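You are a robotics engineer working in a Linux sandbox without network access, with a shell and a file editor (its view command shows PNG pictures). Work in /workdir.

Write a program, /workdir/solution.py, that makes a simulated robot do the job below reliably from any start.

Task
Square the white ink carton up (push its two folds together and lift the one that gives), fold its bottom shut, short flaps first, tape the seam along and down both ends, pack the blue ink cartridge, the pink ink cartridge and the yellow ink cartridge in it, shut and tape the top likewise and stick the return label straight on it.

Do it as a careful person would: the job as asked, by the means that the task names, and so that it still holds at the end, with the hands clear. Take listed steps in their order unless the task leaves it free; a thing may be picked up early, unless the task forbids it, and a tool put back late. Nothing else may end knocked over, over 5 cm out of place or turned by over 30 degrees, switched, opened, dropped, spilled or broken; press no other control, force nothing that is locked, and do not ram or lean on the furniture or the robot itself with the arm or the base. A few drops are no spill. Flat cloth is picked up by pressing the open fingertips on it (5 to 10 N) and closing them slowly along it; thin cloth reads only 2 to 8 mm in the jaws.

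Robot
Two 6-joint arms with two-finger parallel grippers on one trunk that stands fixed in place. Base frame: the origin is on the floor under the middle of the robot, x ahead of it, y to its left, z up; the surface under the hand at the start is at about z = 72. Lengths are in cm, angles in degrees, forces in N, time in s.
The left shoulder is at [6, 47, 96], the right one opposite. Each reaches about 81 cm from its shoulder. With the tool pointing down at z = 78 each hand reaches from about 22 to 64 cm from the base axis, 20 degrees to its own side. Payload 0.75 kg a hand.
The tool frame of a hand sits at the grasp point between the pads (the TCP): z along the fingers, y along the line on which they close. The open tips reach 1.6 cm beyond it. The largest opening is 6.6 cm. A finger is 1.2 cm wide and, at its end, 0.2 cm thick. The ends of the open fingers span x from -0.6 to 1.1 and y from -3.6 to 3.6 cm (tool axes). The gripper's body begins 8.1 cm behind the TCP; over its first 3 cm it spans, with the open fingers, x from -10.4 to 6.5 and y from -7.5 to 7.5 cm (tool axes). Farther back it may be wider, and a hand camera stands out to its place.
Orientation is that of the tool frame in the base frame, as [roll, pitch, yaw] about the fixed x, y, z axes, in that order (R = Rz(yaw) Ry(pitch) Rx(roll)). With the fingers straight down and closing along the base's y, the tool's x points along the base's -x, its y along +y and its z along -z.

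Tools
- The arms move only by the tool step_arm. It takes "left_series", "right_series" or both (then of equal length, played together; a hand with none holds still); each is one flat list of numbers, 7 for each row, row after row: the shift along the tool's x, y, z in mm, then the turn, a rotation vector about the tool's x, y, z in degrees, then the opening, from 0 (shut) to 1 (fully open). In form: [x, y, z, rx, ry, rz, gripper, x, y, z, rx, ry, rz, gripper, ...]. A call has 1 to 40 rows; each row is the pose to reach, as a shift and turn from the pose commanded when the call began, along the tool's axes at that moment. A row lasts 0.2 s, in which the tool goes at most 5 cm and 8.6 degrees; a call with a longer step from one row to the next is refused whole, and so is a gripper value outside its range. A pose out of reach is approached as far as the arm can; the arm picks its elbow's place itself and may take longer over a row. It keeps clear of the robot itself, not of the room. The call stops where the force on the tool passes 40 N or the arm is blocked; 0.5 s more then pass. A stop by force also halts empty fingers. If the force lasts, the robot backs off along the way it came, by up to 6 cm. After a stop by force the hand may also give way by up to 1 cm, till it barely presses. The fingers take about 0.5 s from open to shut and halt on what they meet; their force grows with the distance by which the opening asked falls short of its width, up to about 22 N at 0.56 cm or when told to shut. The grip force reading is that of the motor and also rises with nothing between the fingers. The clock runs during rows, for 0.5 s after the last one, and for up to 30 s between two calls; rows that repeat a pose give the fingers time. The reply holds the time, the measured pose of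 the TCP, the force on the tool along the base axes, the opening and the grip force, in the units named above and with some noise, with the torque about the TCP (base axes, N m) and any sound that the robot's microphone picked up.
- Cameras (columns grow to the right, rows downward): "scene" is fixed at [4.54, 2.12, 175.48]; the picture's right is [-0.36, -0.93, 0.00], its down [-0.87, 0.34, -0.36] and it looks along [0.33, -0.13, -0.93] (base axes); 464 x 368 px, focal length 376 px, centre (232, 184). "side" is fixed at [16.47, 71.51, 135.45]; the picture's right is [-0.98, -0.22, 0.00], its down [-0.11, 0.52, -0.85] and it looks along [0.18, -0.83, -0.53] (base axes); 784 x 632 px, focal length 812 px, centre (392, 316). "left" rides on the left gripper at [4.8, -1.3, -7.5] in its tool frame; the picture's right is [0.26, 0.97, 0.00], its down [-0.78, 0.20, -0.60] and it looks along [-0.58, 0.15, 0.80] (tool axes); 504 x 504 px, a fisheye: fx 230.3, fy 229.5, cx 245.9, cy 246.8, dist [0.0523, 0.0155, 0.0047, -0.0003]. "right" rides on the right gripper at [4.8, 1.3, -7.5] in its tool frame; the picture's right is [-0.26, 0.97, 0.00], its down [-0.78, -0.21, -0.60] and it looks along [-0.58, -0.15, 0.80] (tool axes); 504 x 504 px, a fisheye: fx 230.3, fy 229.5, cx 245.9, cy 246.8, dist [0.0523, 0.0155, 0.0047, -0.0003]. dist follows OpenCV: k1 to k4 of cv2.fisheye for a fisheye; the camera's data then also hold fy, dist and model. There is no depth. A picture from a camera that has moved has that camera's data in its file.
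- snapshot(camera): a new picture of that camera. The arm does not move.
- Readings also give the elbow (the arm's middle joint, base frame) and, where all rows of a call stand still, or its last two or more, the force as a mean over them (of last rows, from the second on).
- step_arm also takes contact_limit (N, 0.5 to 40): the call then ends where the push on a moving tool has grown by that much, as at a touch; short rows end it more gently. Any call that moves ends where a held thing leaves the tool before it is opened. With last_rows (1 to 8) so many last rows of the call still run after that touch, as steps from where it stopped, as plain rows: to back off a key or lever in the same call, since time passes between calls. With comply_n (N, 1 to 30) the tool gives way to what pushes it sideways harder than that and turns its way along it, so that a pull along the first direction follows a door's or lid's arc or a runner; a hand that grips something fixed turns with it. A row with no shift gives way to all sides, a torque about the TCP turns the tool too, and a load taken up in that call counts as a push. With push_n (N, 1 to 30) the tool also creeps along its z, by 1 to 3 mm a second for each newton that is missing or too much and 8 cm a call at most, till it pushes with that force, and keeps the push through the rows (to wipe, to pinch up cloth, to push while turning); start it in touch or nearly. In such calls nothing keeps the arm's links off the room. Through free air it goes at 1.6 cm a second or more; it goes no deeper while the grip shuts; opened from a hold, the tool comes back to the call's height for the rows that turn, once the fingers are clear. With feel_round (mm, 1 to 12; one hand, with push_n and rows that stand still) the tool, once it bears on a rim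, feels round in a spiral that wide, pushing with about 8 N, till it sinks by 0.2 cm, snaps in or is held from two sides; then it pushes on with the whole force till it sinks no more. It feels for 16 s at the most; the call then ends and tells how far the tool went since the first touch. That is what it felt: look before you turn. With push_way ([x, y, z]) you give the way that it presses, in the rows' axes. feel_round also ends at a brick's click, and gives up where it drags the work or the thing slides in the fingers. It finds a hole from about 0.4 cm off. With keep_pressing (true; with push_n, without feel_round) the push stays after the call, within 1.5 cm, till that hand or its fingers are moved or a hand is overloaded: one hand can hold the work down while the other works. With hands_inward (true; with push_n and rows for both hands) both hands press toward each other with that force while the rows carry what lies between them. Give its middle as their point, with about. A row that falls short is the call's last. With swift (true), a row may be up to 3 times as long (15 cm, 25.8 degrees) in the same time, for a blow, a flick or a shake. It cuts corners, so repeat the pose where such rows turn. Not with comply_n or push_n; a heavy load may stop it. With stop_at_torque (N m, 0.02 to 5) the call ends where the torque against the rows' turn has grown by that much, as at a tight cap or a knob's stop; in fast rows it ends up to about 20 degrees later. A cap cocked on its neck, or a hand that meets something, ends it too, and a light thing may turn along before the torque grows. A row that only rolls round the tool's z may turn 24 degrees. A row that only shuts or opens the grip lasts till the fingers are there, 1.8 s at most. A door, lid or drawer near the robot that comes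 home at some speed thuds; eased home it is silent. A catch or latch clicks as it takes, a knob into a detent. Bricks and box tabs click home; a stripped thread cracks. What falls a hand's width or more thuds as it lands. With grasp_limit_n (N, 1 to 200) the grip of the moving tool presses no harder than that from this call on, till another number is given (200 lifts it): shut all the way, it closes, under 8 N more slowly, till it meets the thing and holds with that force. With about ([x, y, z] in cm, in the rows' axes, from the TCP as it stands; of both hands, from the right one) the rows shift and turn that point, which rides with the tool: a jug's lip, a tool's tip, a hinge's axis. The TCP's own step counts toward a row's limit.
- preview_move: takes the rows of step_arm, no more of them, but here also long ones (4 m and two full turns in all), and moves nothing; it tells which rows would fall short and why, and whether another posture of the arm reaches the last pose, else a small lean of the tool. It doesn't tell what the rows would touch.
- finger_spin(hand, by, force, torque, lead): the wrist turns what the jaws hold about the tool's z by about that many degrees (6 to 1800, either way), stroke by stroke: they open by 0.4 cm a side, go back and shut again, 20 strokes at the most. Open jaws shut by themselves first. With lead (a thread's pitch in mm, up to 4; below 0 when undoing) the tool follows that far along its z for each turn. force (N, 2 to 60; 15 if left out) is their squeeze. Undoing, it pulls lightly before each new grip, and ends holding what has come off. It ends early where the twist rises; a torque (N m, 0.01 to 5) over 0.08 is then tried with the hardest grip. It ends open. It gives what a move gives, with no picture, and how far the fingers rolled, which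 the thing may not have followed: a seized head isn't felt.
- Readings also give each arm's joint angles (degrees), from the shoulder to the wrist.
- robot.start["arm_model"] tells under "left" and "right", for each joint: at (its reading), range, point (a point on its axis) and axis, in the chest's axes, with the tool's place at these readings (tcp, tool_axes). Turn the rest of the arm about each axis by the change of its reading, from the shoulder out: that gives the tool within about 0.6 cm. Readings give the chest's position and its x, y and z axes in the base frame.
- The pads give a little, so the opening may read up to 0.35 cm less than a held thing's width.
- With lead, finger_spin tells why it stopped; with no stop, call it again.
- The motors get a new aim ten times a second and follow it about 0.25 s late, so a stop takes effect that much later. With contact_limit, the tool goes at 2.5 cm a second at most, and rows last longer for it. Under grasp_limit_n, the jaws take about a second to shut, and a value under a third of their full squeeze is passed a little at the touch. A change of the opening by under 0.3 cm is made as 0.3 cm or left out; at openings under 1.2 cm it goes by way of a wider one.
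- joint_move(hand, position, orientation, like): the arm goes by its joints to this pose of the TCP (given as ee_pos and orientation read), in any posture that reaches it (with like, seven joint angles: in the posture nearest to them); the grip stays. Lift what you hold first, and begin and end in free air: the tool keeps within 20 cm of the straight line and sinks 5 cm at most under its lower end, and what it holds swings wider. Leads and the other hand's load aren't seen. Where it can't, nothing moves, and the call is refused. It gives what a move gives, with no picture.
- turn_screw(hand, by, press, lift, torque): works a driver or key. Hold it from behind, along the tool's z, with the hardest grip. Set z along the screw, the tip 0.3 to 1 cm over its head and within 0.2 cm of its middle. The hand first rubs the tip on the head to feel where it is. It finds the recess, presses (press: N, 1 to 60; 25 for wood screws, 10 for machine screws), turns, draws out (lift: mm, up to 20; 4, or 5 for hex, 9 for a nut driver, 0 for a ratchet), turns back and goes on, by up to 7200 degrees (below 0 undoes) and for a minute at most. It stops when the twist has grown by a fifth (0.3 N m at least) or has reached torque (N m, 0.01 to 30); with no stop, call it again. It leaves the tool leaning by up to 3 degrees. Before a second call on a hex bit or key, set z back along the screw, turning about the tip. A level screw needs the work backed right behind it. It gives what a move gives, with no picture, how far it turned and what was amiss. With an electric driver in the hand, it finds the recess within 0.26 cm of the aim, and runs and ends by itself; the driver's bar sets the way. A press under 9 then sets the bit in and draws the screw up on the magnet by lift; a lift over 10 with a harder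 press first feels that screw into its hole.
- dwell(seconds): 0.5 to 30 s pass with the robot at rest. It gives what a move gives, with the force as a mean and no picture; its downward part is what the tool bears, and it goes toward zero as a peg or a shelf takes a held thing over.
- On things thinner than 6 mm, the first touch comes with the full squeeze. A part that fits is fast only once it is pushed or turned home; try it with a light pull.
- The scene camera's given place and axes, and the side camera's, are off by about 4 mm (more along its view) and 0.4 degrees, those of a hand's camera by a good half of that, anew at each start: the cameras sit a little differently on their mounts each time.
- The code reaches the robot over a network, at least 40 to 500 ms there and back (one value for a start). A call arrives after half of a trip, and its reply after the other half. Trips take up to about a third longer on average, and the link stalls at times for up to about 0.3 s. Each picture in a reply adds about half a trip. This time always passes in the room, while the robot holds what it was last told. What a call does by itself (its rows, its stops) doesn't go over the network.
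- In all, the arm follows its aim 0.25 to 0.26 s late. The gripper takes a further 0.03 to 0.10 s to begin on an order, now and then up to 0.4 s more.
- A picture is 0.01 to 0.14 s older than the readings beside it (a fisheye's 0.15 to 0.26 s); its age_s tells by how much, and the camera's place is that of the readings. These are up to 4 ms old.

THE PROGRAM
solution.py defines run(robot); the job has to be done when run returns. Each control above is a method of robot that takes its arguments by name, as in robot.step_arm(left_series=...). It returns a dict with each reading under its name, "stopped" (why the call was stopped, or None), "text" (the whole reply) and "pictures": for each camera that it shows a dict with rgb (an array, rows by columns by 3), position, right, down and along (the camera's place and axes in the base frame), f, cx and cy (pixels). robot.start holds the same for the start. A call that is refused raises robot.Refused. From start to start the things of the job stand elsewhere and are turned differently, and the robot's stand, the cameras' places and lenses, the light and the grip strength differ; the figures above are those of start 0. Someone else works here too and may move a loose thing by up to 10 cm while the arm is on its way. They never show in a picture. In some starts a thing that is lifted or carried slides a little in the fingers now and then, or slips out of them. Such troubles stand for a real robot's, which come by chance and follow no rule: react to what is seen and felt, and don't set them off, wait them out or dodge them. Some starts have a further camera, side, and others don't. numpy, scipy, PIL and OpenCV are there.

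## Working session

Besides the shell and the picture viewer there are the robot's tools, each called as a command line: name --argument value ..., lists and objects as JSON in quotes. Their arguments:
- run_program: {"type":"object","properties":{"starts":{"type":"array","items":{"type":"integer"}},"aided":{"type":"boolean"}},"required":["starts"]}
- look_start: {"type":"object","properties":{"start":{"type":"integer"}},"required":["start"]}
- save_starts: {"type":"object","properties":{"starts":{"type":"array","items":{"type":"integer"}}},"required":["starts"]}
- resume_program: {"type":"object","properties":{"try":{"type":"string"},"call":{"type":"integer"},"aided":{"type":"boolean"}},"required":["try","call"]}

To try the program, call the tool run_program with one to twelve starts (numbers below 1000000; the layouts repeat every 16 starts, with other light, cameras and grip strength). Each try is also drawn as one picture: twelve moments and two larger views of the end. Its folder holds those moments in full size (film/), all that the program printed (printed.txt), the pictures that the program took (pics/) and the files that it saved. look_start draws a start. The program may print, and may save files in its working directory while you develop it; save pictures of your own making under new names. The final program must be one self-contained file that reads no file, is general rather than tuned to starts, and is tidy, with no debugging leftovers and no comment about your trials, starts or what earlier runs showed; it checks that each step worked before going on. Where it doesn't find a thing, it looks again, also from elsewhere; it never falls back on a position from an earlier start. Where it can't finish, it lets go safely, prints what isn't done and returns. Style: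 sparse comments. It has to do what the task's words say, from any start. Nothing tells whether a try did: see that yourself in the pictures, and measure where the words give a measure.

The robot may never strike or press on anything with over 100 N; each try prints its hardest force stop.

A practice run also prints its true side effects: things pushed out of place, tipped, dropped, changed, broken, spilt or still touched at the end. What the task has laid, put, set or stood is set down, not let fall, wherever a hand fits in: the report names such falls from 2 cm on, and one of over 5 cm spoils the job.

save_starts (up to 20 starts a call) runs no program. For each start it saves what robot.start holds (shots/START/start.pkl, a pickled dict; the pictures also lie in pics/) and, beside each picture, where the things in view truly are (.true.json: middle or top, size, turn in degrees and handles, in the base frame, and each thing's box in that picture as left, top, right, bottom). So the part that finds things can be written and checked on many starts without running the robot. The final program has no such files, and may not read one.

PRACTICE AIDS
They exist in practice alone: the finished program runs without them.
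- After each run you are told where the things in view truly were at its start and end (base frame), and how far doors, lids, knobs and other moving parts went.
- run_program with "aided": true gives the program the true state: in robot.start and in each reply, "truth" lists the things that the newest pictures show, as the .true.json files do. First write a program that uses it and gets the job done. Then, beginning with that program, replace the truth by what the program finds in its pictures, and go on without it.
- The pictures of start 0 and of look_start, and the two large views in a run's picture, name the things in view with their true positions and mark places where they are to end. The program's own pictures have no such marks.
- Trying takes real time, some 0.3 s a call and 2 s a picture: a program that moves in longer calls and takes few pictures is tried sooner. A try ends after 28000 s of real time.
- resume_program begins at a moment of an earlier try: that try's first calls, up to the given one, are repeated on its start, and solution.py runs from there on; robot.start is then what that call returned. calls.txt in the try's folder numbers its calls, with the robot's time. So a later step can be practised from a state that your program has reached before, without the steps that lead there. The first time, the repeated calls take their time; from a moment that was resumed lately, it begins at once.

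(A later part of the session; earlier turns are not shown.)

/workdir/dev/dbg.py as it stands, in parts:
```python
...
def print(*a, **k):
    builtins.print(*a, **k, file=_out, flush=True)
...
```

View /tmp/a.png

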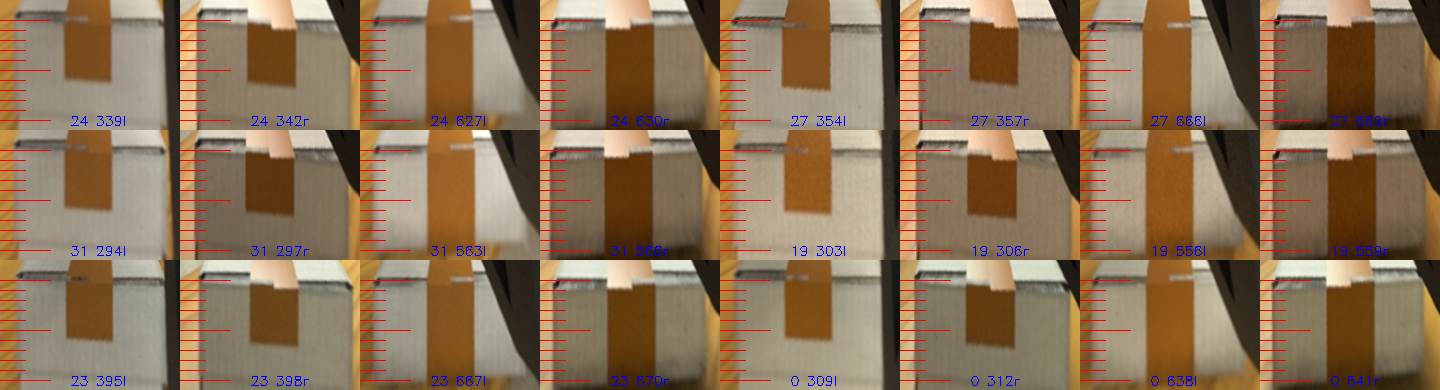

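```bash
cd /workdir; cat > dev/wy.py <<'E'
import re,sys,glob
for d in sys.argv[1:]:
    line=''; 
    for l in open(d+'/out.txt'):
        if l.startswith('####'): step=l.split()[1]
        if l.startswith('ck gun'): line='%s s%s @%s:'%(d.split('/')[1].replace('_start','/'),step,l.split()[2]); n=0; last=None
        m=re.match(r' (\d+) (\S+) p(\S+) at (\S+) ang (\S+) .* F (\S+) ?(.*)',l)
        if m and line:
            at=m[4].split(','); p=m[3].replace('-0','0'); g=[float(v) for v in m[2].split(',')]
            w=''.join({'rip':'r','snap':'S'}.get(w,'?') for w in m[7].split())
            if p=='0,0': last=' |h%s'%at[1]
            else:
                if last: line+=last; last=None
                line+=' %s%s'%(at[1],w)
        if line and (l.startswith('Again') or 'taped' in l[:10]): print(line[:330], l[7:25].strip() if l.startswith('Again') else 'OK'); line=''
E
python3 dev/wy.py runs/086_start{24,27,31,19,23,25,0,21}; for s in 24 27 31 19 23 25 0 21; do awk '/^#### 3/{f=1} f' runs/086_start$s/out.txt | grep -m2 -E '^(confirm.*carton|confirm.*gun)' | cut -c1-120; done
```

```text
086/24 s3 @195: |h0.1 1.1 1.3 0.9 |h0.2 0.8 0.7 0.5 |h0.2 0.8S 0.9 0.8 |h0.2 0.8 0.6 0.6 the tape does not
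086/24 s3 @272: |h-0.3 0.8 0.8 0.7rr |h-0.1 -0.3r 0.2r 0.2rr 0.1r 0.1rr 0.4r 0.3r 0.3r |h-0.1 0.5r 0.4 0.3r 0.1 -0.1 -0.0S OK
086/24 s7 @517: |h0.0 0.5 1.0rSr 0.8r |h-0.1 -0.7 |h0.0 -0.7 |h1.3 0.9r 0.4r 0.4 0.4 0.4 |h-0.8 -1.9 -2.0 |h1.1 0.2r 0.1r -1.1r -1.4r -2.6r |h-0.1 0.3r 0.1 0.0rSr 0.6r 0.4 -0.1 -0.3 OK
086/27 s3 @208: |h0.0 0.6 -0.0r -0.2 |h-0.1 -0.3 |h0.1 -0.5 |h-0.3 -0.3 |h0.1 -0.4 the tape does not
086/27 s3 @275: |h-0.2 0.7 0.2r 0.1r |h-0.1 -0.3r -0.3r 0.2r -0.2rr -0.4r 0.3r -0.0r -0.1r |h0.1 0.4 |h-0.2 -0.1r 0.2r 0.4r 0.5 0.4 -0.2 -0.1 OK
086/27 s7 @532: |h-0.1 0.2 -0.3rSr -0.3r |h-0.2 -0.5 |h0.3 -0.4 |h-0.0 -0.8 |h0.1 -0.8 the tape does not
086/27 s7 @595: |h-0.1 0.5 0.4rSr 0.4r |h-0.2 -0.5r 0.2r 0.1r -0.1rr 0.0r -0.1r -0.1r -0.1r |h0.1 0.3r -0.1 -0.3rSr 0.1r 0.1 -0.4 -0.3 OK
086/31 s3 @207: |h-0.0 0.7 0.2r -0.0r |h0.0 -0.6r 0.1r 0.2r -0.0r 0.3r 0.1r 0.1r 0.0r |h-0.0 0.2 |h0.0 0.2r 0.4 0.8 |h0.2 0.1r 0.1r 0.6 0.5 -0.0 -0.1 OK
086/31 s7 @476: |h-0.1 0.8r 0.3Sr 0.1r |h-0.7 -0.3r 1.0r -0.4r 0.8r 0.0 0.0r -2.0r 1.6r |h-0.0 0.5 |h0.1 0.1 |h0.1 0.3rr -0.1 0.1rSr 0.9r 0.8 0.2 0.5 OK
086/19 s3 @204: |h0.1 0.8 0.1r -0.1r |h0.1 0.1r -0.3r 0.0r -0.1r -0.5r 0.2r -0.1r -0.2r |h0.0 0.3r 0.3 0.2 |h0.0 -0.3 0.6 |h0.2 -0.3 -7.3 |h-0.0 0.0 -0.2r -0.1 0.0 -0.1 0.6 OK
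086/19 s7 @485: |h0.1 0.5 0.5r 0.3r |h-0.0 -0.3r -0.1r -0.0r -0.3r -0.2r -0.2r -0.3r -0.2r |h-0.1 0.2r 0.1 -0.4rSr -0.0r -0.1 -0.5 -0.4 OK
086/23 s3 @205: |h0.1 0.3 0.8r 0.7 |h0.1 -0.4r 0.1r 0.0r 0.0r -0.1r 0.3r 0.1 0.1 |h0.2 -0.1rr 0.4 |h-0.1 0.3 |h-0.1 0.2r 0.1 0.2 |h-0.1 -0.0 -0.2 |h-0.2 -0.8 -0.1 the tape does not
086/23 s3 @317: |h0.1 0.2 0.5r 0.2r |h0.1 -0.4r -0.1r 0.1rr -0.1r 0.0r -0.2rr -0.6r -0.5r |h-0.1 0.5 |h-0.1 0.1r 0.1r 0.2r 0.5 0.2 0.0 0.2 OK
086/23 s7 @595: |h0.2 0.6 0.6rSr 0.1r |h0.1 -0.8r -0.1r 0.2r -0.0rr -0.3r 0.5r -0.2r -0.3r |h0.1 0.2r -0.1 -0.1rSr 0.1r 0.3 -0.3 -0.5 OK
086/25 s3 @210: |h-0.2 0.2 0.7 1.1 |h0.2 0.2 -0.1r 0.3r |h0.0 -0.1r 0.3r 0.3r 0.2r 0.3r 0.0r 0.4 0.1 |h0.2 -0.3r 0.3r |h-0.1 0.5 |h-0.1 -0.0Sr 0.2 0.8 |h0.0 -0.0r -0.5r 0.4 0.2 -0.1 -0.1 OK
086/25 s3 @338: |h-0.0 0.9 0.8 -0.1r |h-0.2 -0.1 |h-0.1 -0.5 |h0.3 -0.2 |h0.2 0.0 the tape does not
086/0 s3 @231: |h-0.2 0.2 0.5r 1.1 |h-0.1 -0.3r -0.0rr 0.0rr -0.6r 0.0r -0.2rr -0.2rr -0.3r |h-0.2 0.1 |h-0.4 -0.6r 0.0r 0.1 0.6 0.8 0.3 -0.1 OK
086/0 s7 @486: |h-0.1 0.3r 0.4Sr 0.4r |h-0.0 -0.1 |h-0.0 -0.6 |h0.0 -0.5 |h-0.1 -0.4 the tape does not
086/0 s7 @555: |h-0.1 0.5 0.2r 0.4r |h0.3 -0.3r -0.4r -0.1r -0.2r -0.3rr -0.4r -0.4r -0.5r |h-0.1 0.6 |h0.0 0.0 |h0.0 -0.0r -0.0 -0.2rSr 0.1r 0.4 -0.2 -0.4 OK
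086/21 s3 @205: |h-0.3 0.6 0.1r -0.0r |h-0.1 -0.1rr 0.8r -0.9r 0.8rr -1.1rr -0.4 -0.2r -0.4r |h0.2 1.4 |h-0.2 1.2 |h-0.0 0.1 |h0.0 0.4 the tape does not
086/21 s3 @292: |h0.2 0.6 0.1r -0.1r |h-0.2 -0.3r -0.1r -0.0r -0.0r -0.5r -0.1rr -0.3r -0.3r |h0.0 0.4 |h-0.0 0.0r 0.2r 0.4r 0.6 0.1 0.0 1.0 OK
confirm q0.92 carton 42.8,-6.4,130.1,88.7,87,54,90,59 err -0.3,-0.8,-1.9,1.0,-9,1,1,21 | off 0.0,-0.0,-0.3 scene
confirm q0.92 carton 39.4,-10.5,140.2,87.5,80,56,90,41 err -0.5,-0.7,-0.8,0.1,-16,2,1,3 | off -0.1,0.0,0.1 scene
confirm q0.92 carton 42.1,-6.6,130.1,89.6,91,91,84,48 err -0.2,-0.3,1.1,1.0,-7,38,-9,10 | off 0.0,-0.0,0.1 scene
confirm q0.92 carton 39.5,-10.9,141.0,87.0,91,91,91,45 err -0.1,-0.3,1.0,-0.4,-7,38,-2,7 | off -0.0,0.0,0.3 scene
confirm q0.93 carton 42.8,-6.7,129.7,89.1,89,76,92,43 err 0.4,0.0,-0.3,0.5,-8,23,-1,5 | off 0.0,-0.0,-0.2 scene
confirm q0.92 carton 39.6,-10.6,139.6,87.8,89,56,92,42 err 0.2,0.1,0.6,0.4,-8,3,-1,3 | off -0.1,0.0,0.2 scene
confirm q0.95 carton 42.7,-6.4,130.5,88.5,90,57,93,42 err -0.1,-0.4,-0.5,0.2,-5,3,4,5 | off 0.0,-0.0,0.1 scene
confirm q0.93 carton 39.3,-10.7,139.5,87.3,90,56,93,42 err -0.2,-0.3,0.5,-0.1,-5,3,4,4 | off -0.1,0.0,0.2 scene
confirm q0.94 carton 42.6,-6.2,130.5,89.1,88,56,90,69 err -0.4,-0.3,-0.5,1.1,-11,3,-0,31 | off 0.0,-0.0,-0.3 scene
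confirm q0.92 carton 39.4,-10.1,139.2,87.9,81,55,90,42 err -0.5,-0.3,-0.8,0.5,-18,2,-0,4 | off -0.0,0.1,0.1 scene
confirm q0.91 carton 42.1,-6.0,128.1,90.6,79,56,87,44 | off 0.1,0.1,0.0 scene
confirm q0.86 carton 39.2,-10.8,144.1,84.2,94,67,88,41 err -1.1,-0.4,2.1,-3.2,-2,13,-6,3 | off -0.1,-0.2,1.7 scene
confirm q0.92 carton 43.1,-6.5,130.1,87.0,93,51,93,39 err 0.1,-0.1,0.1,-1.3,-5,-2,0,1 | off -0.0,-0.0,0.1 scene
confirm q0.86 carton 39.7,-10.2,138.8,88.0,93,57,93,40 err 0.2,0.1,-1.2,0.6,-5,4,0,2 | off -0.0,0.1,-0.7 scene
confirm q0.94 carton 42.7,-5.6,129.4,88.5,83,71,90,39 err 0.1,-0.1,0.4,-0.4,-13,18,-1,2 | off 0.0,-0.0,-0.0 scene
confirm q0.90 carton 39.4,-10.5,139.5,88.0,81,55,90,41 err 0.1,-0.0,-0.5,0.6,-16,2,-1,4 | off -0.0,0.1,-0.4 scene
```

```bash
cd /workdir; awk '/^#### 7/{f=1} f' runs/086_start24/out.txt | sed -n 1,62p | cut -c1-190
```

```text
#### 7 tape its top
find q0.92 carton 38.2,-5.4,130.8,92.4,89,59,88,56 err -0.0,-0.9,-0.2,2.4,nan,nan,nan,nan | off 0.0,-0.0,-0.1 
  bare 0.98490596
  choose steer [-1.  1. 40.  0.] 0.7
confirm q0.92 carton 38.2,-5.4,130.7,92.3,89,60,89,57 err -0.3,-0.6,-0.3,-0.3,-7,7,-0,5 | off -0.0,0.0,-0.1 scene
501steered l 35.8,1.4,79.0 lag 0.2,-0.3,0.4 F 1,2,-0 | r 42.8,-22.4,79.4 lag 0.2,0.3,0.0 F -2,-0,2 |  C=[44.3, -3.6, 77.2]/-41/90 bb=90 bt=52 fb=90 ft=53 lb=90 lt=96 LW=87 rb=90 rt=89
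ck round 502 t 1373 real 2674
find q0.91 carton 39.2,-10.4,138.6,92.2,89,61,88,57 err -0.0,-1.0,-0.4,2.2,nan,nan,nan,nan | off -0.3,0.1,-0.4 
  bare 0.9828482
confirm q0.90 carton 39.1,-10.3,138.4,93.0,89,57,88,56 err -0.4,-0.6,-0.6,0.4,-7,4,-0,4 | off -0.1,0.1,-0.2 scene
508held l 35.5,-7.4,83.1 lag 0.0,0.3,-0.4 F 3,-6,11 | r 29.7,-52.1,107.9 lag 0.1,0.0,0.2 F 0,0,0 |  C=[44.3, -3.6, 77.2]/-41/90 bb=90 bt=88 fb=90 ft=89 lb=90 lt=96 LW=87 rt=90
  choose gun_path [0 0] 0.7
confirm q0.93 gun 66.0,-54.9,10.8 err -1.2,-1.1,-1.2 | off -0.1,-0.1,-0.5 right
  choose gun_path [0 0] 0.6
ck gun 517 t 1419 real 2777
 522 -13.2,-5.7,-28.0 p0,0 at -13.2,0.0,-5.8 ang -28,-0,0 lag 0.1,-0.1,0.2 fit 42,0,-6 19.1,2.1 0.16 o1.93 F 2,2,-4
 524 -12.5,-4.2,-28.0 p3,0 at -12.5,0.5,-6.7 ang -23,1,-2 lag -0.0,0.0,-0.0 fit 42,-4,-8 19.2,2.1 0.16 o1.96 F -10,-8,-7
 526 -12.5,-3.0,-28.0 p3,0 at -12.5,1.0,-4.3 ang -24,1,-1 lag 0.0,-0.0,0.0 fit 41,-5,-9 19.3,2.1 0.17 o2.04 F -6,-1,-8 rip snap rip
 528 -12.5,-1.2,-28.0 p3,0 at -12.5,0.8,-1.6 ang -26,1,-1 lag 0.0,-0.0,0.0 fit 41,-7,-10 19.3,2.1 0.17 o2.16 F -7,-2,-8 rip
528leg l 35.4,-7.2,82.9 lag 0.0,0.2,-0.3 F -1,-2,15 | r 58.6,-24.0,96.0 lag 0.0,0.1,0.0 F 6,-3,-8 |  C=[44.2, -3.6, 77.2]/-41/90 bb=90 bt=90 fb=90 ft=90 lb=90 lt=96 LW=88 rt=90
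 532 -12.9,2.2,-15.0 p0,0 at -11.6,-0.9,4.2 ang -19,-2,3 lag -0.2,0.5,-1.5 fit 41,-4,-8 19.4,2.1 0.17 o1.96 F -2,-3,-4 rip
 534 -10.2,2.1,5.0 p0,0 at -10.1,-0.3,2.7 ang 4,-1,2 lag -0.3,0.8,-1.7 fit 41,-3,-8 19.5,2.1 0.15 o1.96 F -0,-2,-6 rip
 536 -10.2,2.1,5.0 p0,0 at -10.3,-0.0,2.8 ang 5,-1,2 lag -0.2,0.7,-1.7 fit 41,-3,-8 19.4,2.1 0.15 o1.96 F -1,-5,-3 rip
 538 -10.2,2.1,5.0 p0,0 at -10.2,-0.1,2.8 ang 5,-1,2 lag -0.2,0.8,-1.7 fit 41,-3,-8 19.4,2.1 0.15 o1.96 F -1,-4,-3 rip
 540 -9.2,1.2,5.0 p-0,-4 at -9.7,-0.7,1.0 ang 5,-2,1 lag -0.1,-0.0,0.0 fit 41,-3,-7 19.5,2.1 0.15 o1.93 F 1,5,2
 542 -10.2,1.9,5.0 p0,0 at -9.9,0.1,1.3 ang 4,1,0 lag -0.4,-0.3,0.8 fit 41,-2,-7 19.4,2.0 0.14 o1.93 F 1,2,-5
 544 -10.2,1.9,5.0 p0,0 at -10.0,0.0,1.9 ang 4,1,-0 lag -0.6,-0.2,0.7 fit 41,-3,-7 19.5,2.1 0.14 o1.93 F -0,1,-6
 546 -9.2,1.2,5.0 p-0,-5 at -9.6,-0.7,1.0 ang 4,-0,1 lag -0.0,-0.0,-0.0 fit 38,-1,-6 19.5,2.1 0.14 o1.90 F -4,-7,7
 548 -10.2,1.9,5.0 p0,0 at -9.8,1.6,1.2 ang 4,6,0 lag -0.4,-0.5,0.2 fit 33,-1,-6 20.2,1.4 0.11 o1.90 F -2,-3,-5
 550 -10.2,1.9,5.0 p0,0 at -10.1,-1.3,2.5 ang 5,-5,-0 lag -0.5,-0.3,0.2 fit 39,-1,-6 19.5,2.1 0.14 o1.90 F -0,-3,-3
 552 -10.2,1.9,5.0 p0,0 at -10.2,1.3,1.5 ang 4,6,0 lag -0.4,-0.6,0.2 fit 33,-1,-6 20.2,1.3 0.11 o1.90 F 1,3,-6
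 554 -9.2,1.2,5.0 p-0,-6 at -7.4,0.9,1.0 ang 1,3,-1 lag -0.0,0.0,-0.0 fit 26,1,-5 19.7,1.9 0.13 o1.90 F -3,-5,1 rip
  !! 555 ['right hand out of reach, approached as far as the arm can: row 4 (row 4: joint 6 at its end (1 is at the shoulder); short by 0.4 cm and 1.0 degrees)']
 556 -6.8,1.2,5.3 p-0,-6 at -6.5,0.4,1.0 ang 4,2,-1 lag 0.0,0.0,-0.0 fit 26,3,-4 19.6,2.0 0.12 o1.90 F -2,-5,-2 rip
  !! 557 ['right hand out of reach, approached as far as the arm can: row 1 (row 1: joint 6 at its end (1 is at the shoulder); short by 0.4 cm and 1.0 degrees)']
 558 -4.0,1.2,9.1 p-0,-6 at -6.5,0.4,1.0 ang 4,1,-0 lag -0.0,0.1,-0.1 fit 26,2,-4 19.6,1.9 0.13 o1.90 F -3,-4,0
ck beside 561 t 1508 real 3053
  !! 562 ["right hand out of reach, approached as far as the arm can: row 1 (row 1: the arm can't take that pose from this posture; short by 0.0 cm and 0.0 degrees)"]
 563 -1.2,1.2,12.8 p-0,-4 at -6.5,0.4,0.9 ang 3,1,-0 lag -0.0,0.0,-0.0 fit 26,2,-4 19.7,2.0 0.13 o1.90 F 1,-2,0
  !! 564 ["right hand out of reach, approached as far as the arm can: row 1 (row 1: the arm can't take that pose from this posture; short by 0.6 cm and 1.0 degrees)"]
 565 1.6,1.2,16.6 p-0,-4 at -6.5,0.4,0.9 ang 4,1,-0 lag -0.1,0.0,-0.0 fit 26,2,-4 19.7,1.9 0.13 o1.90 F -0,-3,-1
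  !! 566 ['right hand out of reach, approached as far as the arm can: row 6 (row 6: joint 6 at its end (1 is at the shoulder); short by 0.5 cm and 2.0 degrees)']
 567 -4.0,1.9,9.1 p0,0 at -6.6,-3.1,3.6 ang 6,-8,-0 lag 1.4,3.1,-2.4 fit 27,3,-3 19.6,2.0 0.12 o1.90 F -1,-8,-5
  !! limits right [  40.41   -0.48  114.31   80.85   -7.4  -220.86] [ 47.48   1.29 117.52 212.17  -0.4  -90.38]
  !! 568 ["right hand out of reach, approached as far as the arm can: row 1 (row 1: the arm can't take that pose from this posture; short by 0.4 cm and 1.0 degrees)"]
 569 -4.0,1.9,9.1 p0,0 at -5.2,-1.8,2.6 ang 5,-5,-2 lag -0.4,2.2,-1.4 fit 26,2,-4 19.7,2.0 0.12 o1.90 F -1,-7,-5
  !! limits right [  40.54   -0.43  114.38   65.07   -5.99 -209.26] [ 45.17   1.25 117.95 200.54  -0.31 -74.23]
  !! 570 ["right hand out of reach, approached as far as the arm can: row 1 (row 1: the arm can't take that pose from this posture; short by 1.3 cm and 3.0 degrees)"]
 571 -4.0,1.9,9.1 p0,0 at -4.6,-0.8,1.9 ang 5,-3,-3 lag -1.0,1.1,-0.7 fit 26,2,-4 19.7,1.9 0.12 o1.90 F -1,-6,-5
  !! 572 ['right hand out of reach, approached as far as the arm can: row 17 (row 17: joint 6 at its end (1 is at the shoulder); short by 0.2 cm and 0.0 degrees)']
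 573 -1.2,1.2,12.8 p-0,-5 at -5.9,-1.9,1.3 ang 6,-6,-1 lag -0.0,-0.0,0.0 fit 26,2,-4 19.6,2.0 0.12 o1.90 F -1,-1,6
  !! 574 ['right hand out of reach, approached as far as the arm can: row 1 (row 1: joint 6 at its end (1 is at the shoulder); short by 0.5 cm and 1.0 degrees)']
 575 1.6,1.2,16.6 p-0,-5 at -5.9,-2.0,1.3 ang 6,-6,-1 lag -0.1,0.0,-0.0 fit 26,2,-4 19.6,2.0 0.12 o1.90 F 0,-1,3
  !! limits right [  38.53    0.38  115.04  159.3     4.55 -273.82] [  45.65    1.5   118.87  264.4    12.09 -169.07]
  !! 576 ['right hand out of reach, approached as far as the arm can: row 5 (row 5: joint 6 at its end (1 is at the shoulder); short by 0.4 cm and 1.0 degrees)']
 577 -4.0,1.9,9.1 p0,0 at -2.9,-0.7,1.4 ang 6,-3,-4 lag -1.8,0.1,0.2 fit 26,2,-4 19.6,2.0 0.12 o1.90 F -1,-1,-7 rip
  !! limits right [  43.37    0.25  114.65  211.05    3.87 -280.14] [  44.13    0.54  116.47  270.16    4.75 -220.56]
 579 -4.0,1.9,9.1 p0,0 at -2.4,-1.4,2.4 ang 7,-3,-4 lag -2.6,1.5,-0.2 fit 26,2,-4 19.6,2.0 0.12 o1.90 F -1,-1,-5 rip
 581 -4.0,1.9,9.1 p0,0 at -4.9,1.1,1.1 ang 8,0,-1 lag -0.1,-0.2,0.4 fit 26,2,-4 19.7,1.9 0.12 o1.90 F 0,-3,-3 rip
 583 -1.2,1.2,12.8 p-0,-6 at -2.2,0.2,1.2 ang 15,-1,1 lag -0.0,0.0,-0.0 fit 24,1,-4 19.5,2.1 0.11 o1.88 F -2,1,5 rip
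 585 1.6,1.2,16.6 p-0,-6 at 0.8,0.1,1.1 ang 19,0,-1 lag -0.1,0.0,0.1 fit 24,-1,-4 19.5,2.1 0.10 o1.88 F -3,5,4 rip
 587 4.4,1.2,20.4 p-0,-6 at 2.9,-1.1,1.0 ang 25,-2,2 lag -0.0,0.1,-0.0 fit 26,-5,-3 19.8,2.0 0.11 o1.90 F -3,4,4 rip
```

```bash
cd /workdir; awk '/^#### 5/{f=1} f' runs/086_start21/out.txt | grep -v '^  choose fingertip' | cut -c1-215 | tail -72
```

```text
ck round 419 t 1009 real 2135
find q0.92 carton 41.1,-3.3,129.1,91.5,0,0,0,-0 err 0.3,-0.4,0.1,1.5,nan,nan,nan,nan | off 0.1,-0.0,1.1 
confirm q0.71 carton 41.0,-3.2,128.8,92.1,0,0,0,-0 err 0.1,-0.0,-0.2,-0.5,0,0,-0,-8 | off -0.0,0.1,-0.3 scene
428splayed l 51.3,5.2,94.3 lag -0.0,0.1,-0.1 F -4,1,-1 | r 30.9,-11.8,94.4 lag -0.1,-0.2,-0.1 F 1,2,-1 |  C=[45.4, 0.2, 77.2]/-53/90 bb=90 bt=-36 fb=90 ft=-40 lb=94 LW=87
ck round 429 t 1044 real 2191
find q0.93 carton 39.5,-4.9,127.0,91.7,0,-42,0,-35 err 0.2,-0.5,-0.0,1.7,nan,nan,nan,nan | off -1.6,-1.6,-2.1 
confirm q0.88 carton 39.4,-5.0,127.1,92.3,0,-43,0,-34 err -0.0,-0.3,0.1,-0.3,0,-3,-0,2 | off -0.1,-0.0,0.1 scene
436splayed l 29.0,8.8,92.3 lag 0.1,-0.1,0.1 F 1,-4,1 | r 49.9,-18.5,92.2 lag 0.1,-0.0,0.1 F 0,-0,-0 |  C=[45.3, 0.4, 77.2]/-53/90 bt=-36 fb=90 ft=-40 lb=94 lt=-49 LW=87 rb=90 rt=-49
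ck round 437 t 1075 real 2234
find q0.92 carton 39.5,-4.6,127.3,91.9,-48,-40,-52,-36 err 0.3,-0.4,0.3,1.9,nan,nan,nan,nan | off -0.0,0.3,0.3 
  choose pack [-90   7   0   0   0] 2.1
confirm q0.92 blue c 24.3,-33.9,3.4 err 0.0,0.1,0.4 | off -0.1,0.6,0.3 right
443gripped l 29.8,52.0,108.1 lag 0.1,0.1,-0.0 F -0,-0,-0 | r 24.4,-34.5,75.3 lag 0.0,-0.1,-0.1 F -1,0,0 |  C=[45.3, 0.4, 77.2]/-53/90 bb=90 bt=-36 fb=90 lb=94 LW=87 rb=90 rt=-49
confirm q0.92 carton 39.7,-4.9,127.0,92.4,-53,-40,-49,-35 err 0.3,-0.5,0.0,-0.2,-4,-1,0,0 | off 0.2,-0.3,-0.3 scene
449put l 29.8,52.0,108.1 lag 0.1,0.1,-0.0 F 1,0,-1 | r 43.5,-9.2,76.1 lag -0.1,-0.0,-0.1 F 1,-0,-0 |  C=[45.3, 0.4, 77.2]/-53/90 bb=90 bt=-36 fb=90 ft=-40 lb=94 LW=87 rb=90 rt=-49
ck round 453 t 1118 real 2306
find q0.92 carton 39.5,-4.6,127.3,91.9,-48,-40,-52,-35 err 0.3,-0.4,0.3,1.9,nan,nan,nan,nan | off -0.0,-0.0,-0.0 
  choose pack [-90.   14.    0.   -1.5   0. ] 1.3
confirm q0.94 pink c 31.3,-33.9,-6.1 err 0.3,0.1,-4.1 | off 0.1,0.5,-5.0 right
459gripped l 29.8,52.0,108.1 lag 0.1,0.1,-0.1 F 1,-1,-0 | r 31.1,-35.9,75.2 lag 0.0,-0.0,-0.0 F -2,-1,0 |  C=[45.3, 0.4, 77.2]/-53/90 bb=90 bt=-36 fb=90 lb=94 LW=87 rb=90 rt=-49
  TOPPLE
Again: the pink cartridge is not in the hand.
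ck round 469 t 1163 real 2375
find q0.92 carton 39.5,-4.6,127.3,91.9,-48,-40,-52,-35 err 0.3,-0.4,0.3,1.9,nan,nan,nan,nan | off 0.0,0.0,0.0 
  choose pack [ 90.   14.    0.    1.5 180. ] 1.3
confirm q0.90 pink c 29.2,-34.2,7.6 err 0.2,-0.2,0.6 | off -0.1,0.2,0.0 right
475gripped l 29.7,52.0,108.1 lag 0.1,0.1,-0.1 F -0,-0,-0 | r 29.1,-33.0,75.2 lag -0.0,0.1,0.0 F -0,-0,0 |  C=[45.3, 0.4, 77.2]/-53/90 bb=90 bt=-36 fb=90 lb=94 LW=87 rb=90 rt=-49
confirm q0.89 carton 39.6,-4.8,127.5,92.2,-52,-41,-47,-35 err 0.3,-0.3,0.5,-0.4,-3,-2,2,1 | off 0.1,-0.2,0.2 scene
481put l 29.7,52.0,108.1 lag 0.1,0.1,-0.1 F 0,0,0 | r 42.2,-4.8,75.7 lag 0.2,-0.1,-0.1 F -0,-1,-0 |  C=[45.3, 0.4, 77.2]/-53/90 bb=90 bt=-36 fb=90 ft=-40 lb=94 LW=87 rb=90 rt=-49
ck round 485 t 1205 real 2446
find q0.92 carton 39.5,-4.6,127.3,92.0,-48,-40,-52,-36 err 0.3,-0.4,0.3,2.0,nan,nan,nan,nan | off 0.0,0.0,-0.0 
  choose pack [ 90   7   0   0 180] 1.3
confirm q0.91 yellow 37.8,-34.3,2.1 err 0.1,-0.3,0.1 | off -0.0,0.2,-0.1 right
491gripped l 29.7,51.9,108.1 lag 0.1,0.1,-0.1 F 1,-0,-1 | r 37.8,-34.5,75.2 lag 0.0,-0.1,-0.0 F -2,-0,-0 |  C=[45.3, 0.4, 77.2]/-53/90 bb=90 bt=-36 fb=90 ft=-40 lb=94 rb=90 rt=-49
confirm q0.84 carton 39.5,-4.6,127.0,92.3,-48,-40,-52,-35 err 0.1,-0.1,0.0,-0.3,1,-0,-3,0 | off -0.0,0.0,-0.2 scene
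497put l 29.7,51.9,108.1 lag 0.1,0.1,-0.1 F -0,1,0 | r 37.2,-1.2,76.0 lag 0.1,0.1,0.0 F -3,-5,-1 |  C=[45.3, 0.4, 77.2]/-53/90 bb=90 bt=-36 fb=90 ft=-40 lb=91 lt=-49 LW=87 rb=90 rt=-49
ck round 501 t 1248 real 2519
find q0.91 carton 39.5,-4.6,127.3,91.9,-48,-40,-51,-35 err 0.3,-0.4,0.3,1.9,nan,nan,nan,nan | off -0.0,-0.0,0.0 
ck after 5 503 t 1254 real 2529
#### 6 fold its top shut
find q0.88 carton 39.5,-4.6,127.3,91.9,-48,-40,-51,-35 err 0.3,-0.4,0.3,1.9,nan,nan,nan,nan | off -0.0,-0.0,0.0 
confirm q0.88 carton 39.5,-4.6,127.2,91.9,-48,-40,-52,-36 err 0.1,-0.1,0.2,-0.7,1,-0,-3,-0 | off 0.0,0.0,-0.1 scene
508half l 30.1,2.0,87.7 lag 0.3,0.1,-0.2 F -3,5,-0 | r 43.8,-15.8,87.1 lag -0.1,0.4,0.5 F 5,0,-1 |  C=[45.0, 0.4, 77.2]/-53/90 bb=90 bt=-36 ft=-40 lb=90 lt=10 LW=87 rb=90 rt=6
509folded l 33.2,-1.9,81.4 lag -0.1,0.2,-0.4 F -1,0,2 | r 40.9,-11.6,81.4 lag -0.2,0.1,-0.4 F -2,-1,2 |  C=[45.0, 0.4, 77.2]/-52/90 bb=90 bt=-36 fb=90 ft=-40 lb=90 lt=98 LW=87 rb=90 rt=100
  choose crease [-90   0   0] 0.3
514astride l 33.9,2.8,79.0 lag -0.1,0.0,0.2 F -2,2,0 | r 40.8,-11.6,81.5 lag -0.1,0.0,-0.4 F -1,-0,3 |  C=[45.0, 0.4, 77.2]/-53/90 bb=90 bt=-36 fb=90 ft=-40 lb=90 lt=120 LW=87 rb=90 rt=99
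515creased l 33.5,3.5,79.4 lag -0.4,0.3,-0.1 F 0,0,1 | r 40.6,-11.2,81.6 lag 0.1,-0.3,-0.5 F -2,2,2 |  C=[44.4, 1.3, 77.3]/-53/90 bb=90 bt=-36 fb=90 lb=90 lt=121 LW=87 rb=90 rt=100
ck creased 520 t 1304 real 2640
522half l 45.9,0.4,87.8 lag -0.6,-0.6,0.4 F 3,1,-1 | r 40.8,-11.4,81.5 lag -0.1,-0.1,-0.5 F -1,-1,2 |  C=[44.7, 0.9, 77.3]/-53/90 bb=90 bt=-36 fb=90 lt=72 LW=87 rb=90 rt=100
523folded l 41.6,-2.9,82.4 lag -0.5,-0.5,0.1 F 0,2,-3 | r 40.8,-11.5,81.5 lag -0.0,-0.0,-0.4 F 0,-1,4 |  C=[37.8, -2.2, 77.2]/-24/90 bb=90 bt=-36 fb=90 ft=-11 lb=90 lt=72 rb=90 rt=99
526pressed l 40.8,-2.6,80.5 lag 0.3,-0.8,2.0 F 0,1,1 | r 40.8,-11.5,81.5 lag -0.0,-0.0,-0.4 F -0,-0,2 |  C=[37.8, -2.2, 77.2]/-24/90 bb=90 bt=-36 fb=90 ft=-13 lb=90 lt=72 rb=90 rt=99
530half l 40.7,-2.6,80.2 lag 0.5,-0.8,2.3 F -1,2,1 | r 33.8,-8.9,88.1 lag 0.1,0.1,0.1 F -3,-2,-1 |  C=[37.8, -2.2, 77.2]/-24/90 bt=-36 fb=90 ft=-13 lb=90 lt=72 LW=87 rb=90 rt=60
531folded l 40.6,-2.5,80.2 lag 0.5,-0.9,2.3 F -2,1,2 | r 37.9,-5.8,82.1 lag -0.1,-0.1,0.1 F 3,2,1 |  C=[38.5, -2.5, 77.2]/-23/90 bb=90 bt=-36 fb=90 ft=-13 lt=72 LW=87 rb=90 rt=74
535shut l 42.7,-2.0,92.3 lag 0.1,-0.1,0.5 F -2,0,-2 | r 36.2,-7.2,92.1 lag -0.0,0.0,0.7 F 0,2,-1 |  C=[38.6, -3.1, 77.2]/-25/90 bb=90 bt=-36 fb=90 ft=-13 lb=90 lt=72 LW=87 rt=60
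ck round 537 t 1341 real 2737
find q0.91 carton 34.5,-14.0,154.9,95.3,88,-53,87,105 err -0.9,-4.0,-0.1,5.3,nan,nan,nan,nan | off -5.0,-9.4,27.6 
  choose steer [-1.   0.8 60.   0. ] 4.9 | l strain 0.3 platform@0 0.4 chest@0 -0.1 label@5 0.5 | r strain 0.4
  !! 542 ["left hand out of reach, approached as far as the arm can: row 8 (row 8: the arm would meet the robot's body; short by 1.6 cm and 2.0 degrees)"]
confirm q0.90 carton 34.4,-15.8,162.4,95.9,88,-61,86,105 err -0.8,-4.5,0.4,3.3,nan,nan,nan,nan | off -0.1,-1.7,7.5 scene
Again: the carton has moved.
ck round 545 t 1362 real 2769
find q0.93 carton 36.1,-7.4,130.8,94.2,88,-46,86,105 err -1.2,-2.1,-0.2,4.2,nan,nan,nan,nan | off 1.7,8.3,-31.5 
  choose steer [-1.  1. 60. 20.] 0.9
confirm q0.93 carton 36.1,-7.4,130.8,94.1,88,-45,86,105 err -1.4,-1.8,-0.2,1.5,16,-25,26,141 | off 0.0,0.1,-0.1 scene
555steered l 37.8,5.8,79.3 lag 0.1,-0.0,0.1 F -0,1,-0 | r 42.0,-18.8,79.6 lag 0.1,0.1,-0.1 F -2,-2,-0 |  C=[48.8, -2.1, 77.2]/-64/90 bb=90 bt=-36 fb=90 lb=90 lt=72 LW=87 rb=90 rt=60
ck round 556 t 1390 real 2815
find q0.93 carton 41.1,-6.6,115.6,92.9,88,-34,86,105 err -0.9,-1.2,0.6,2.9,nan,nan,nan,nan | off 1.1,-0.1,-12.4 
  choose steer [-1.  1. 60.  0.] 5.1 | l strain 0.7 label@0 -0.3 | r strain 0.3
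confirm q0.94 carton 41.1,-6.5,115.8,92.9,88,-33,86,105 err -1.0,-0.9,0.8,0.3,16,-14,26,141 | off 0.0,0.1,0.2 scene
566steered l 38.6,5.6,78.4 lag 0.2,-0.1,1.0 F 2,2,-2 | r 41.5,-18.7,79.5 lag -0.3,0.3,-0.0 F 1,-3,-0 |  C=[45.5, -1.2, 77.3]/-50/90 bt=-35 fb=90 ft=-20 lb=90 lt=72 LW=87 rb=90 rt=60
ck round 567 t 1419 real 2863
FAILED it does not work out
```

```bash
cd /workdir; grep -h 'choose' runs/08[56]_start*/out.txt | sed -E 's/\[[^]]*\]//' | awk '{print $3, $2}' | sort -rn | uniq -c | awk '$2>2.9' | head -50 | tr '\n' ';'; echo; cat dev/see.py; ls runs/085_start3/p28[3-9]* runs/085_start3/p29* runs/085_start3/p30*| tr '\n' ' '; awk '/^ck gun/{n++} n>=1' runs/085_start3/out.txt | grep -A22 -m1 taped | cut -c1-220
```

```text
      1 87.2 draw;      1 87.0 draw;      1 86.8 draw;      3 86.7 draw;      1 86.6 draw;      1 85.6 draw;      1 80.9 squeeze;      1 80.6 squeeze;      4 80.5 squeeze;      1 80.3 squeeze;      1 78.4 squeeze;      1 51.9 draw;      2 51.1 draw;      3 51.0 draw;      1 50.9 draw;      1 49.6 draw;      1 36.9 squeeze;      1 36.7 squeeze;      1 36.6 squeeze;      1 36.4 squeeze;      3 36.3 squeeze;      5 36.2 squeeze;      2 36.1 squeeze;      1 35.8 squeeze;      2 35.4 squeeze;      1 29.3 squeeze;      1 29.1 squeeze;      1 28.5 squeeze;      1 28.2 squeeze;      1 16.5 squeeze;      1 14.7 squeeze;      1 14.1 squeeze;      1 12.4 stand;      1 11.5 carry;      1 11.3 stand;      1 11.2 carry;      1 10.9 stand;      1 9.9 squeeze;      1 8.9 steer;      2 8.5 steer;      3 8.4 steer;      1 8.3 steer;      1 8.3 stand;      1 8.2 stand;      8 8.1 steer;      1 8.0 steer;      1 7.9 steer;      1 7.8 steer;      2 7.5 squeeze;      1 7.3 squeeze;


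def ramp(values, low, high):
    return np.clip((values - low) / (high - low), 0, 1).astype(np.float32)


def corners(box):
    frame, half = box
    return apply(frame, half * list(itertools.product((-1, 1), repeat=3)))


def disc(x, y, radius, *heights):
    return np.array([[x + radius * cos(a), y + radius * sin(a), z] for a in range(0, 360, 12) for z in heights])


def outline(camera, solids):
    """Points on the joint outline of convex solids, and points just ahead of them, as weights on all their corners."""
    points, total = np.vstack(solids), sum(map(len, solids))
    view = apply(inverse(camera.T), points)
    flat, pixels = (1000 * view[:, :2] / view[:, 2:]).astype(np.float32), camera.project(points)
    firsts = np.cumsum([0, *map(len, solids)])
    hulls = [first + cv2.convexHull(flat[first:last], returnPoints=False).ravel() for first, last in zip(firsts, firsts[1:])]
    here, ahead = [], []
    for rim in hulls:
        for i, j in zip(rim, np.roll(rim, -1)):
            count = round(np.linalg.norm(pixels[i] - pixels[j]) / 2.5)
            a, b = np.eye(1, total, i)[0], np.eye(1, total, j)[0]
            for t in (np.arange(count) + 0.5) / max(count, 1):
                p = (a + t * (b - a)) @ view
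                if all(other is rim or cv2.pointPolygonTest(flat[other], tuple(1000 * p[:2] / p[2]), True) < -1 for other in hulls):
                    here.append(a + t * (b - a))
                    ahead.append(a + (t + 0.01) * (b - a))
    return np.array(here), np.array(ahead)


def fit_outline(camera, likeness, solids, start, spread, searches=(6, 3, 2, 2)):
    """Adjusts the numbers that place some solids till these cover what is bright; gives also the share of outline found."""
    x = start = np.asarray(start, float)
    for search in searches:
        here, ahead = outline(camera, solids(x))
        seen = lambda weights, x: camera.project(weights @ np.vstack(solids(x)))
        pixels = seen(here, x)
        normals = (seen(ahead, x) - pixels) @ [[0, -1], [1, 0]]
        normals /= np.linalg.norm(normals, axis=1, keepdims=True)
        steps = np.arange(-search - 1.5, search + 1.6, 0.25)
        across = (pixels[:, None] + steps[:, None] * normals[:, None]).astype(np.float32)
        profiles = cv2.remap(likeness, across[..., 0], across[..., 1], cv2.INTER_LINEAR, borderValue=math.nan)
        drops = np.nan_to_num(sum(profiles[:, k:k - 12] - profiles[:, 12 - k:len(steps) - k] for k in range(5)) / 5)
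        best = (drops * (1 - 0.25 * (steps[6:-6] / search)**2)).argmax(1)
        weights = ramp(drops.max(1), 0.15, 0.5)
        targets = pixels + steps[6 + best, None] * normals
        errors = lambda x: ((seen(here, x) - targets) * normals).sum(1)
        x = least_squares(lambda x: np.r_[weights * errors(x), *[(x - start) / spread / 3] * 9], x, loss='cauchy', f_scale=search / 4, x_scale=spread, max_nfev=12).x
    return x, np.mean(weights * (np.abs(errors(x)) < 1.2))


def coolness(camera):
    """High for blue, zero for grey and low for wood and tape; unknown outside a fisheye's circle."""
    r, g, b = cv2.split(blur(camera.rgb.astype(np.float32), 0.7))
    ratio = (b - r) / (b + r + 15)
    if camera.dist is not None:
        ratio[np.hypot(*(np.indices(r.shape) - camera.centre[::-1, None, None])) > camera.bent(1.09) * camera.focal[1]] = math.nan
    return ratio


def rounded(box, radius):
    frame, half = box
    return np.vstack([corners((frame, half - radius * (1 - unit(way)))) for way in itertools.product((0, 1), repeat=3) if any(way)])


ROLLER = 1.2
GUN_BLUE = [rounded(span([-29.4, 2.16, -1.4], [-16.35, 4.3, 1.5]), 0.4), disc(-10.54, 5.95, 3.67, 2.52)]


def see_held_gun(rig, *droops):
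    """The gun's frame, which lies in its roller, in the tool's, and its droop; the handle turns, slides and twists between the pads."""
    camera, tool = rig.picture('right'), rig.right.at
    hold = lambda x: pose([0.35, x[1], 0.5], rot(Y, -x[0]) @ rot(Z, x[2]) @ rot(X, x[3] + 180)) @ pose([x[4], -3.25, x[5]])
    solids, likeness = lambda x: [apply(tool @ hold(x), part) for part in GUN_BLUE], coolness(camera)
    x, share = max((fit_outline(camera, likeness, solids, [droop, 0, 0, 0, 18.8, 1.5], [10, 0.2, 4, 3, 0.5, 0.5], (40, 25, 12, 6, 3, 2))
                    for droop in droops), key=lambda fit: fit[1])
    rig.fitted = np.r_[x, share]  #D
    return hold(x), x[0]
runs/085_start3/p286_scene.pkl runs/085_start3/p286_scene.png runs/085_start3/p294_scene.pkl runs/085_start3/p294_scene.png runs/085_start3/p296_scene.pkl runs/085_start3/p296_scene.png 272taped l 40.4,-3.2,98.7 lag -0.1,-0.2,0.2 F -3,4,-2 | r 21.3,6.9,112.4 lag 0.1,0.5,-0.3 F -0,2,-4 |  C=[34.7, -14.7, 84.6]/-39/90 bb=90 bt=7 fb=90 lb=91 LW=88 rb=94
  !! 275 ["right hand out of reach, approached as far as the arm can: row 18 (row 18: the arm can't take that pose from this posture; short by 2.2 cm and 3.0 degrees)"]
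  !! 278 ['heard: thud', 'stopped in row 15 (right hand): the held thing left the tool; the commanded pose is now the measured one']
ck round 283 t 723 real 1464
find q0.94 carton 39.8,-9.3,140.4,87.5,90,90,90,90 err 0.2,-0.6,-0.6,-2.5,nan,nan,nan,nan | off -0.2,0.9,-0.9 
  bare 0.0
  choose peek [ 12 330   0 150] 0.3
  choose peek [  9  60  20 210] 0.4
ck after 3 292 t 763 real 1514
#### 4 turn it over
find q0.94 carton 39.8,-9.3,140.3,87.6,90,90,90,90 err 0.2,-0.6,-0.7,-2.4,nan,nan,nan,nan | off -0.0,0.0,-0.0 
  choose flip [55 40 -4 -1 90] 1.4
confirm q0.94 carton 39.8,-9.3,140.0,88.7,90,90,90,90 err 0.0,-0.4,-1.0,1.2,-1,-0,-4,-0 | off 0.0,-0.0,-0.3 scene
  !! 299 ['stopped in row 4 (right hand): the held thing left the tool; the commanded pose is now the measured one']
300clamped l 38.9,7.3,84.2 lag 0.8,0.3,0.4 F -6,12,-0 | r 41.0,-15.8,84.9 lag -0.7,0.3,-0.2 F 5,-10,-1 |  C=[34.0, -8.9, 84.7]/-48/90 bb=90 fb=90 ft=-1 lb=91 LW=87 rb=94
302up l 39.0,7.4,89.8 lag 0.7,0.2,0.7 F -2,12,-2 | r 40.9,-15.9,90.4 lag -0.5,0.3,0.1 F 6,-10,-1 |  C=[33.9, -8.8, 90.2]/-49/90 bb=90 bt=7 fb=90 lb=91 LW=87 rb=94
  !! 306 ['stopped in row 4 (right hand): the force on the tool passed its limit at 42 N (the readings are from after the stop); the commanded pose is now the measured one']
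306over l 41.4,7.3,85.7 lag -0.0,-0.0,0.0 F -5,3,1 | r 39.6,-16.2,84.6 lag 0.0,0.0,0.0 F -6,-2,0 |  C=[43.8, -8.2, 79.8]/-122/51 bb=90 bt=7 fb=90 ft=-1 lb=90 LW=87 rb=92
  !! 309 ['stopped in row 12 (right hand): the force on the tool passed its limit at 48 N (the readings are from after the stop); the commanded pose is now the measured one']
309down l 41.5,8.1,79.2 lag 0.0,-0.0,0.1 F -2,1,-0 | r 41.1,-15.3,82.6 lag -0.0,0.0,-0.0 F -4,-1,2 |  C=[47.8, -7.4, 77.7]/-125/90 bb=90 bt=7 ft=-1 lb=90 LW=87 rb=92
  !! 311 ['stopped in row 3 (right hand): the force on the tool passed its limit at 63 N (the readings are from after the stop); the commanded pose is now the measured one']
ck round 312 t 813 real 1619
find q0.89 carton 42.0,-3.4,57.4,93.8,0,0,0,-0 err -0.0,-0.7,-0.6,3.8,nan,nan,nan,nan | off 2.0,0.6,2.7 ls: cannot access 'runs/085_start3/p30*': No such file or directory
```

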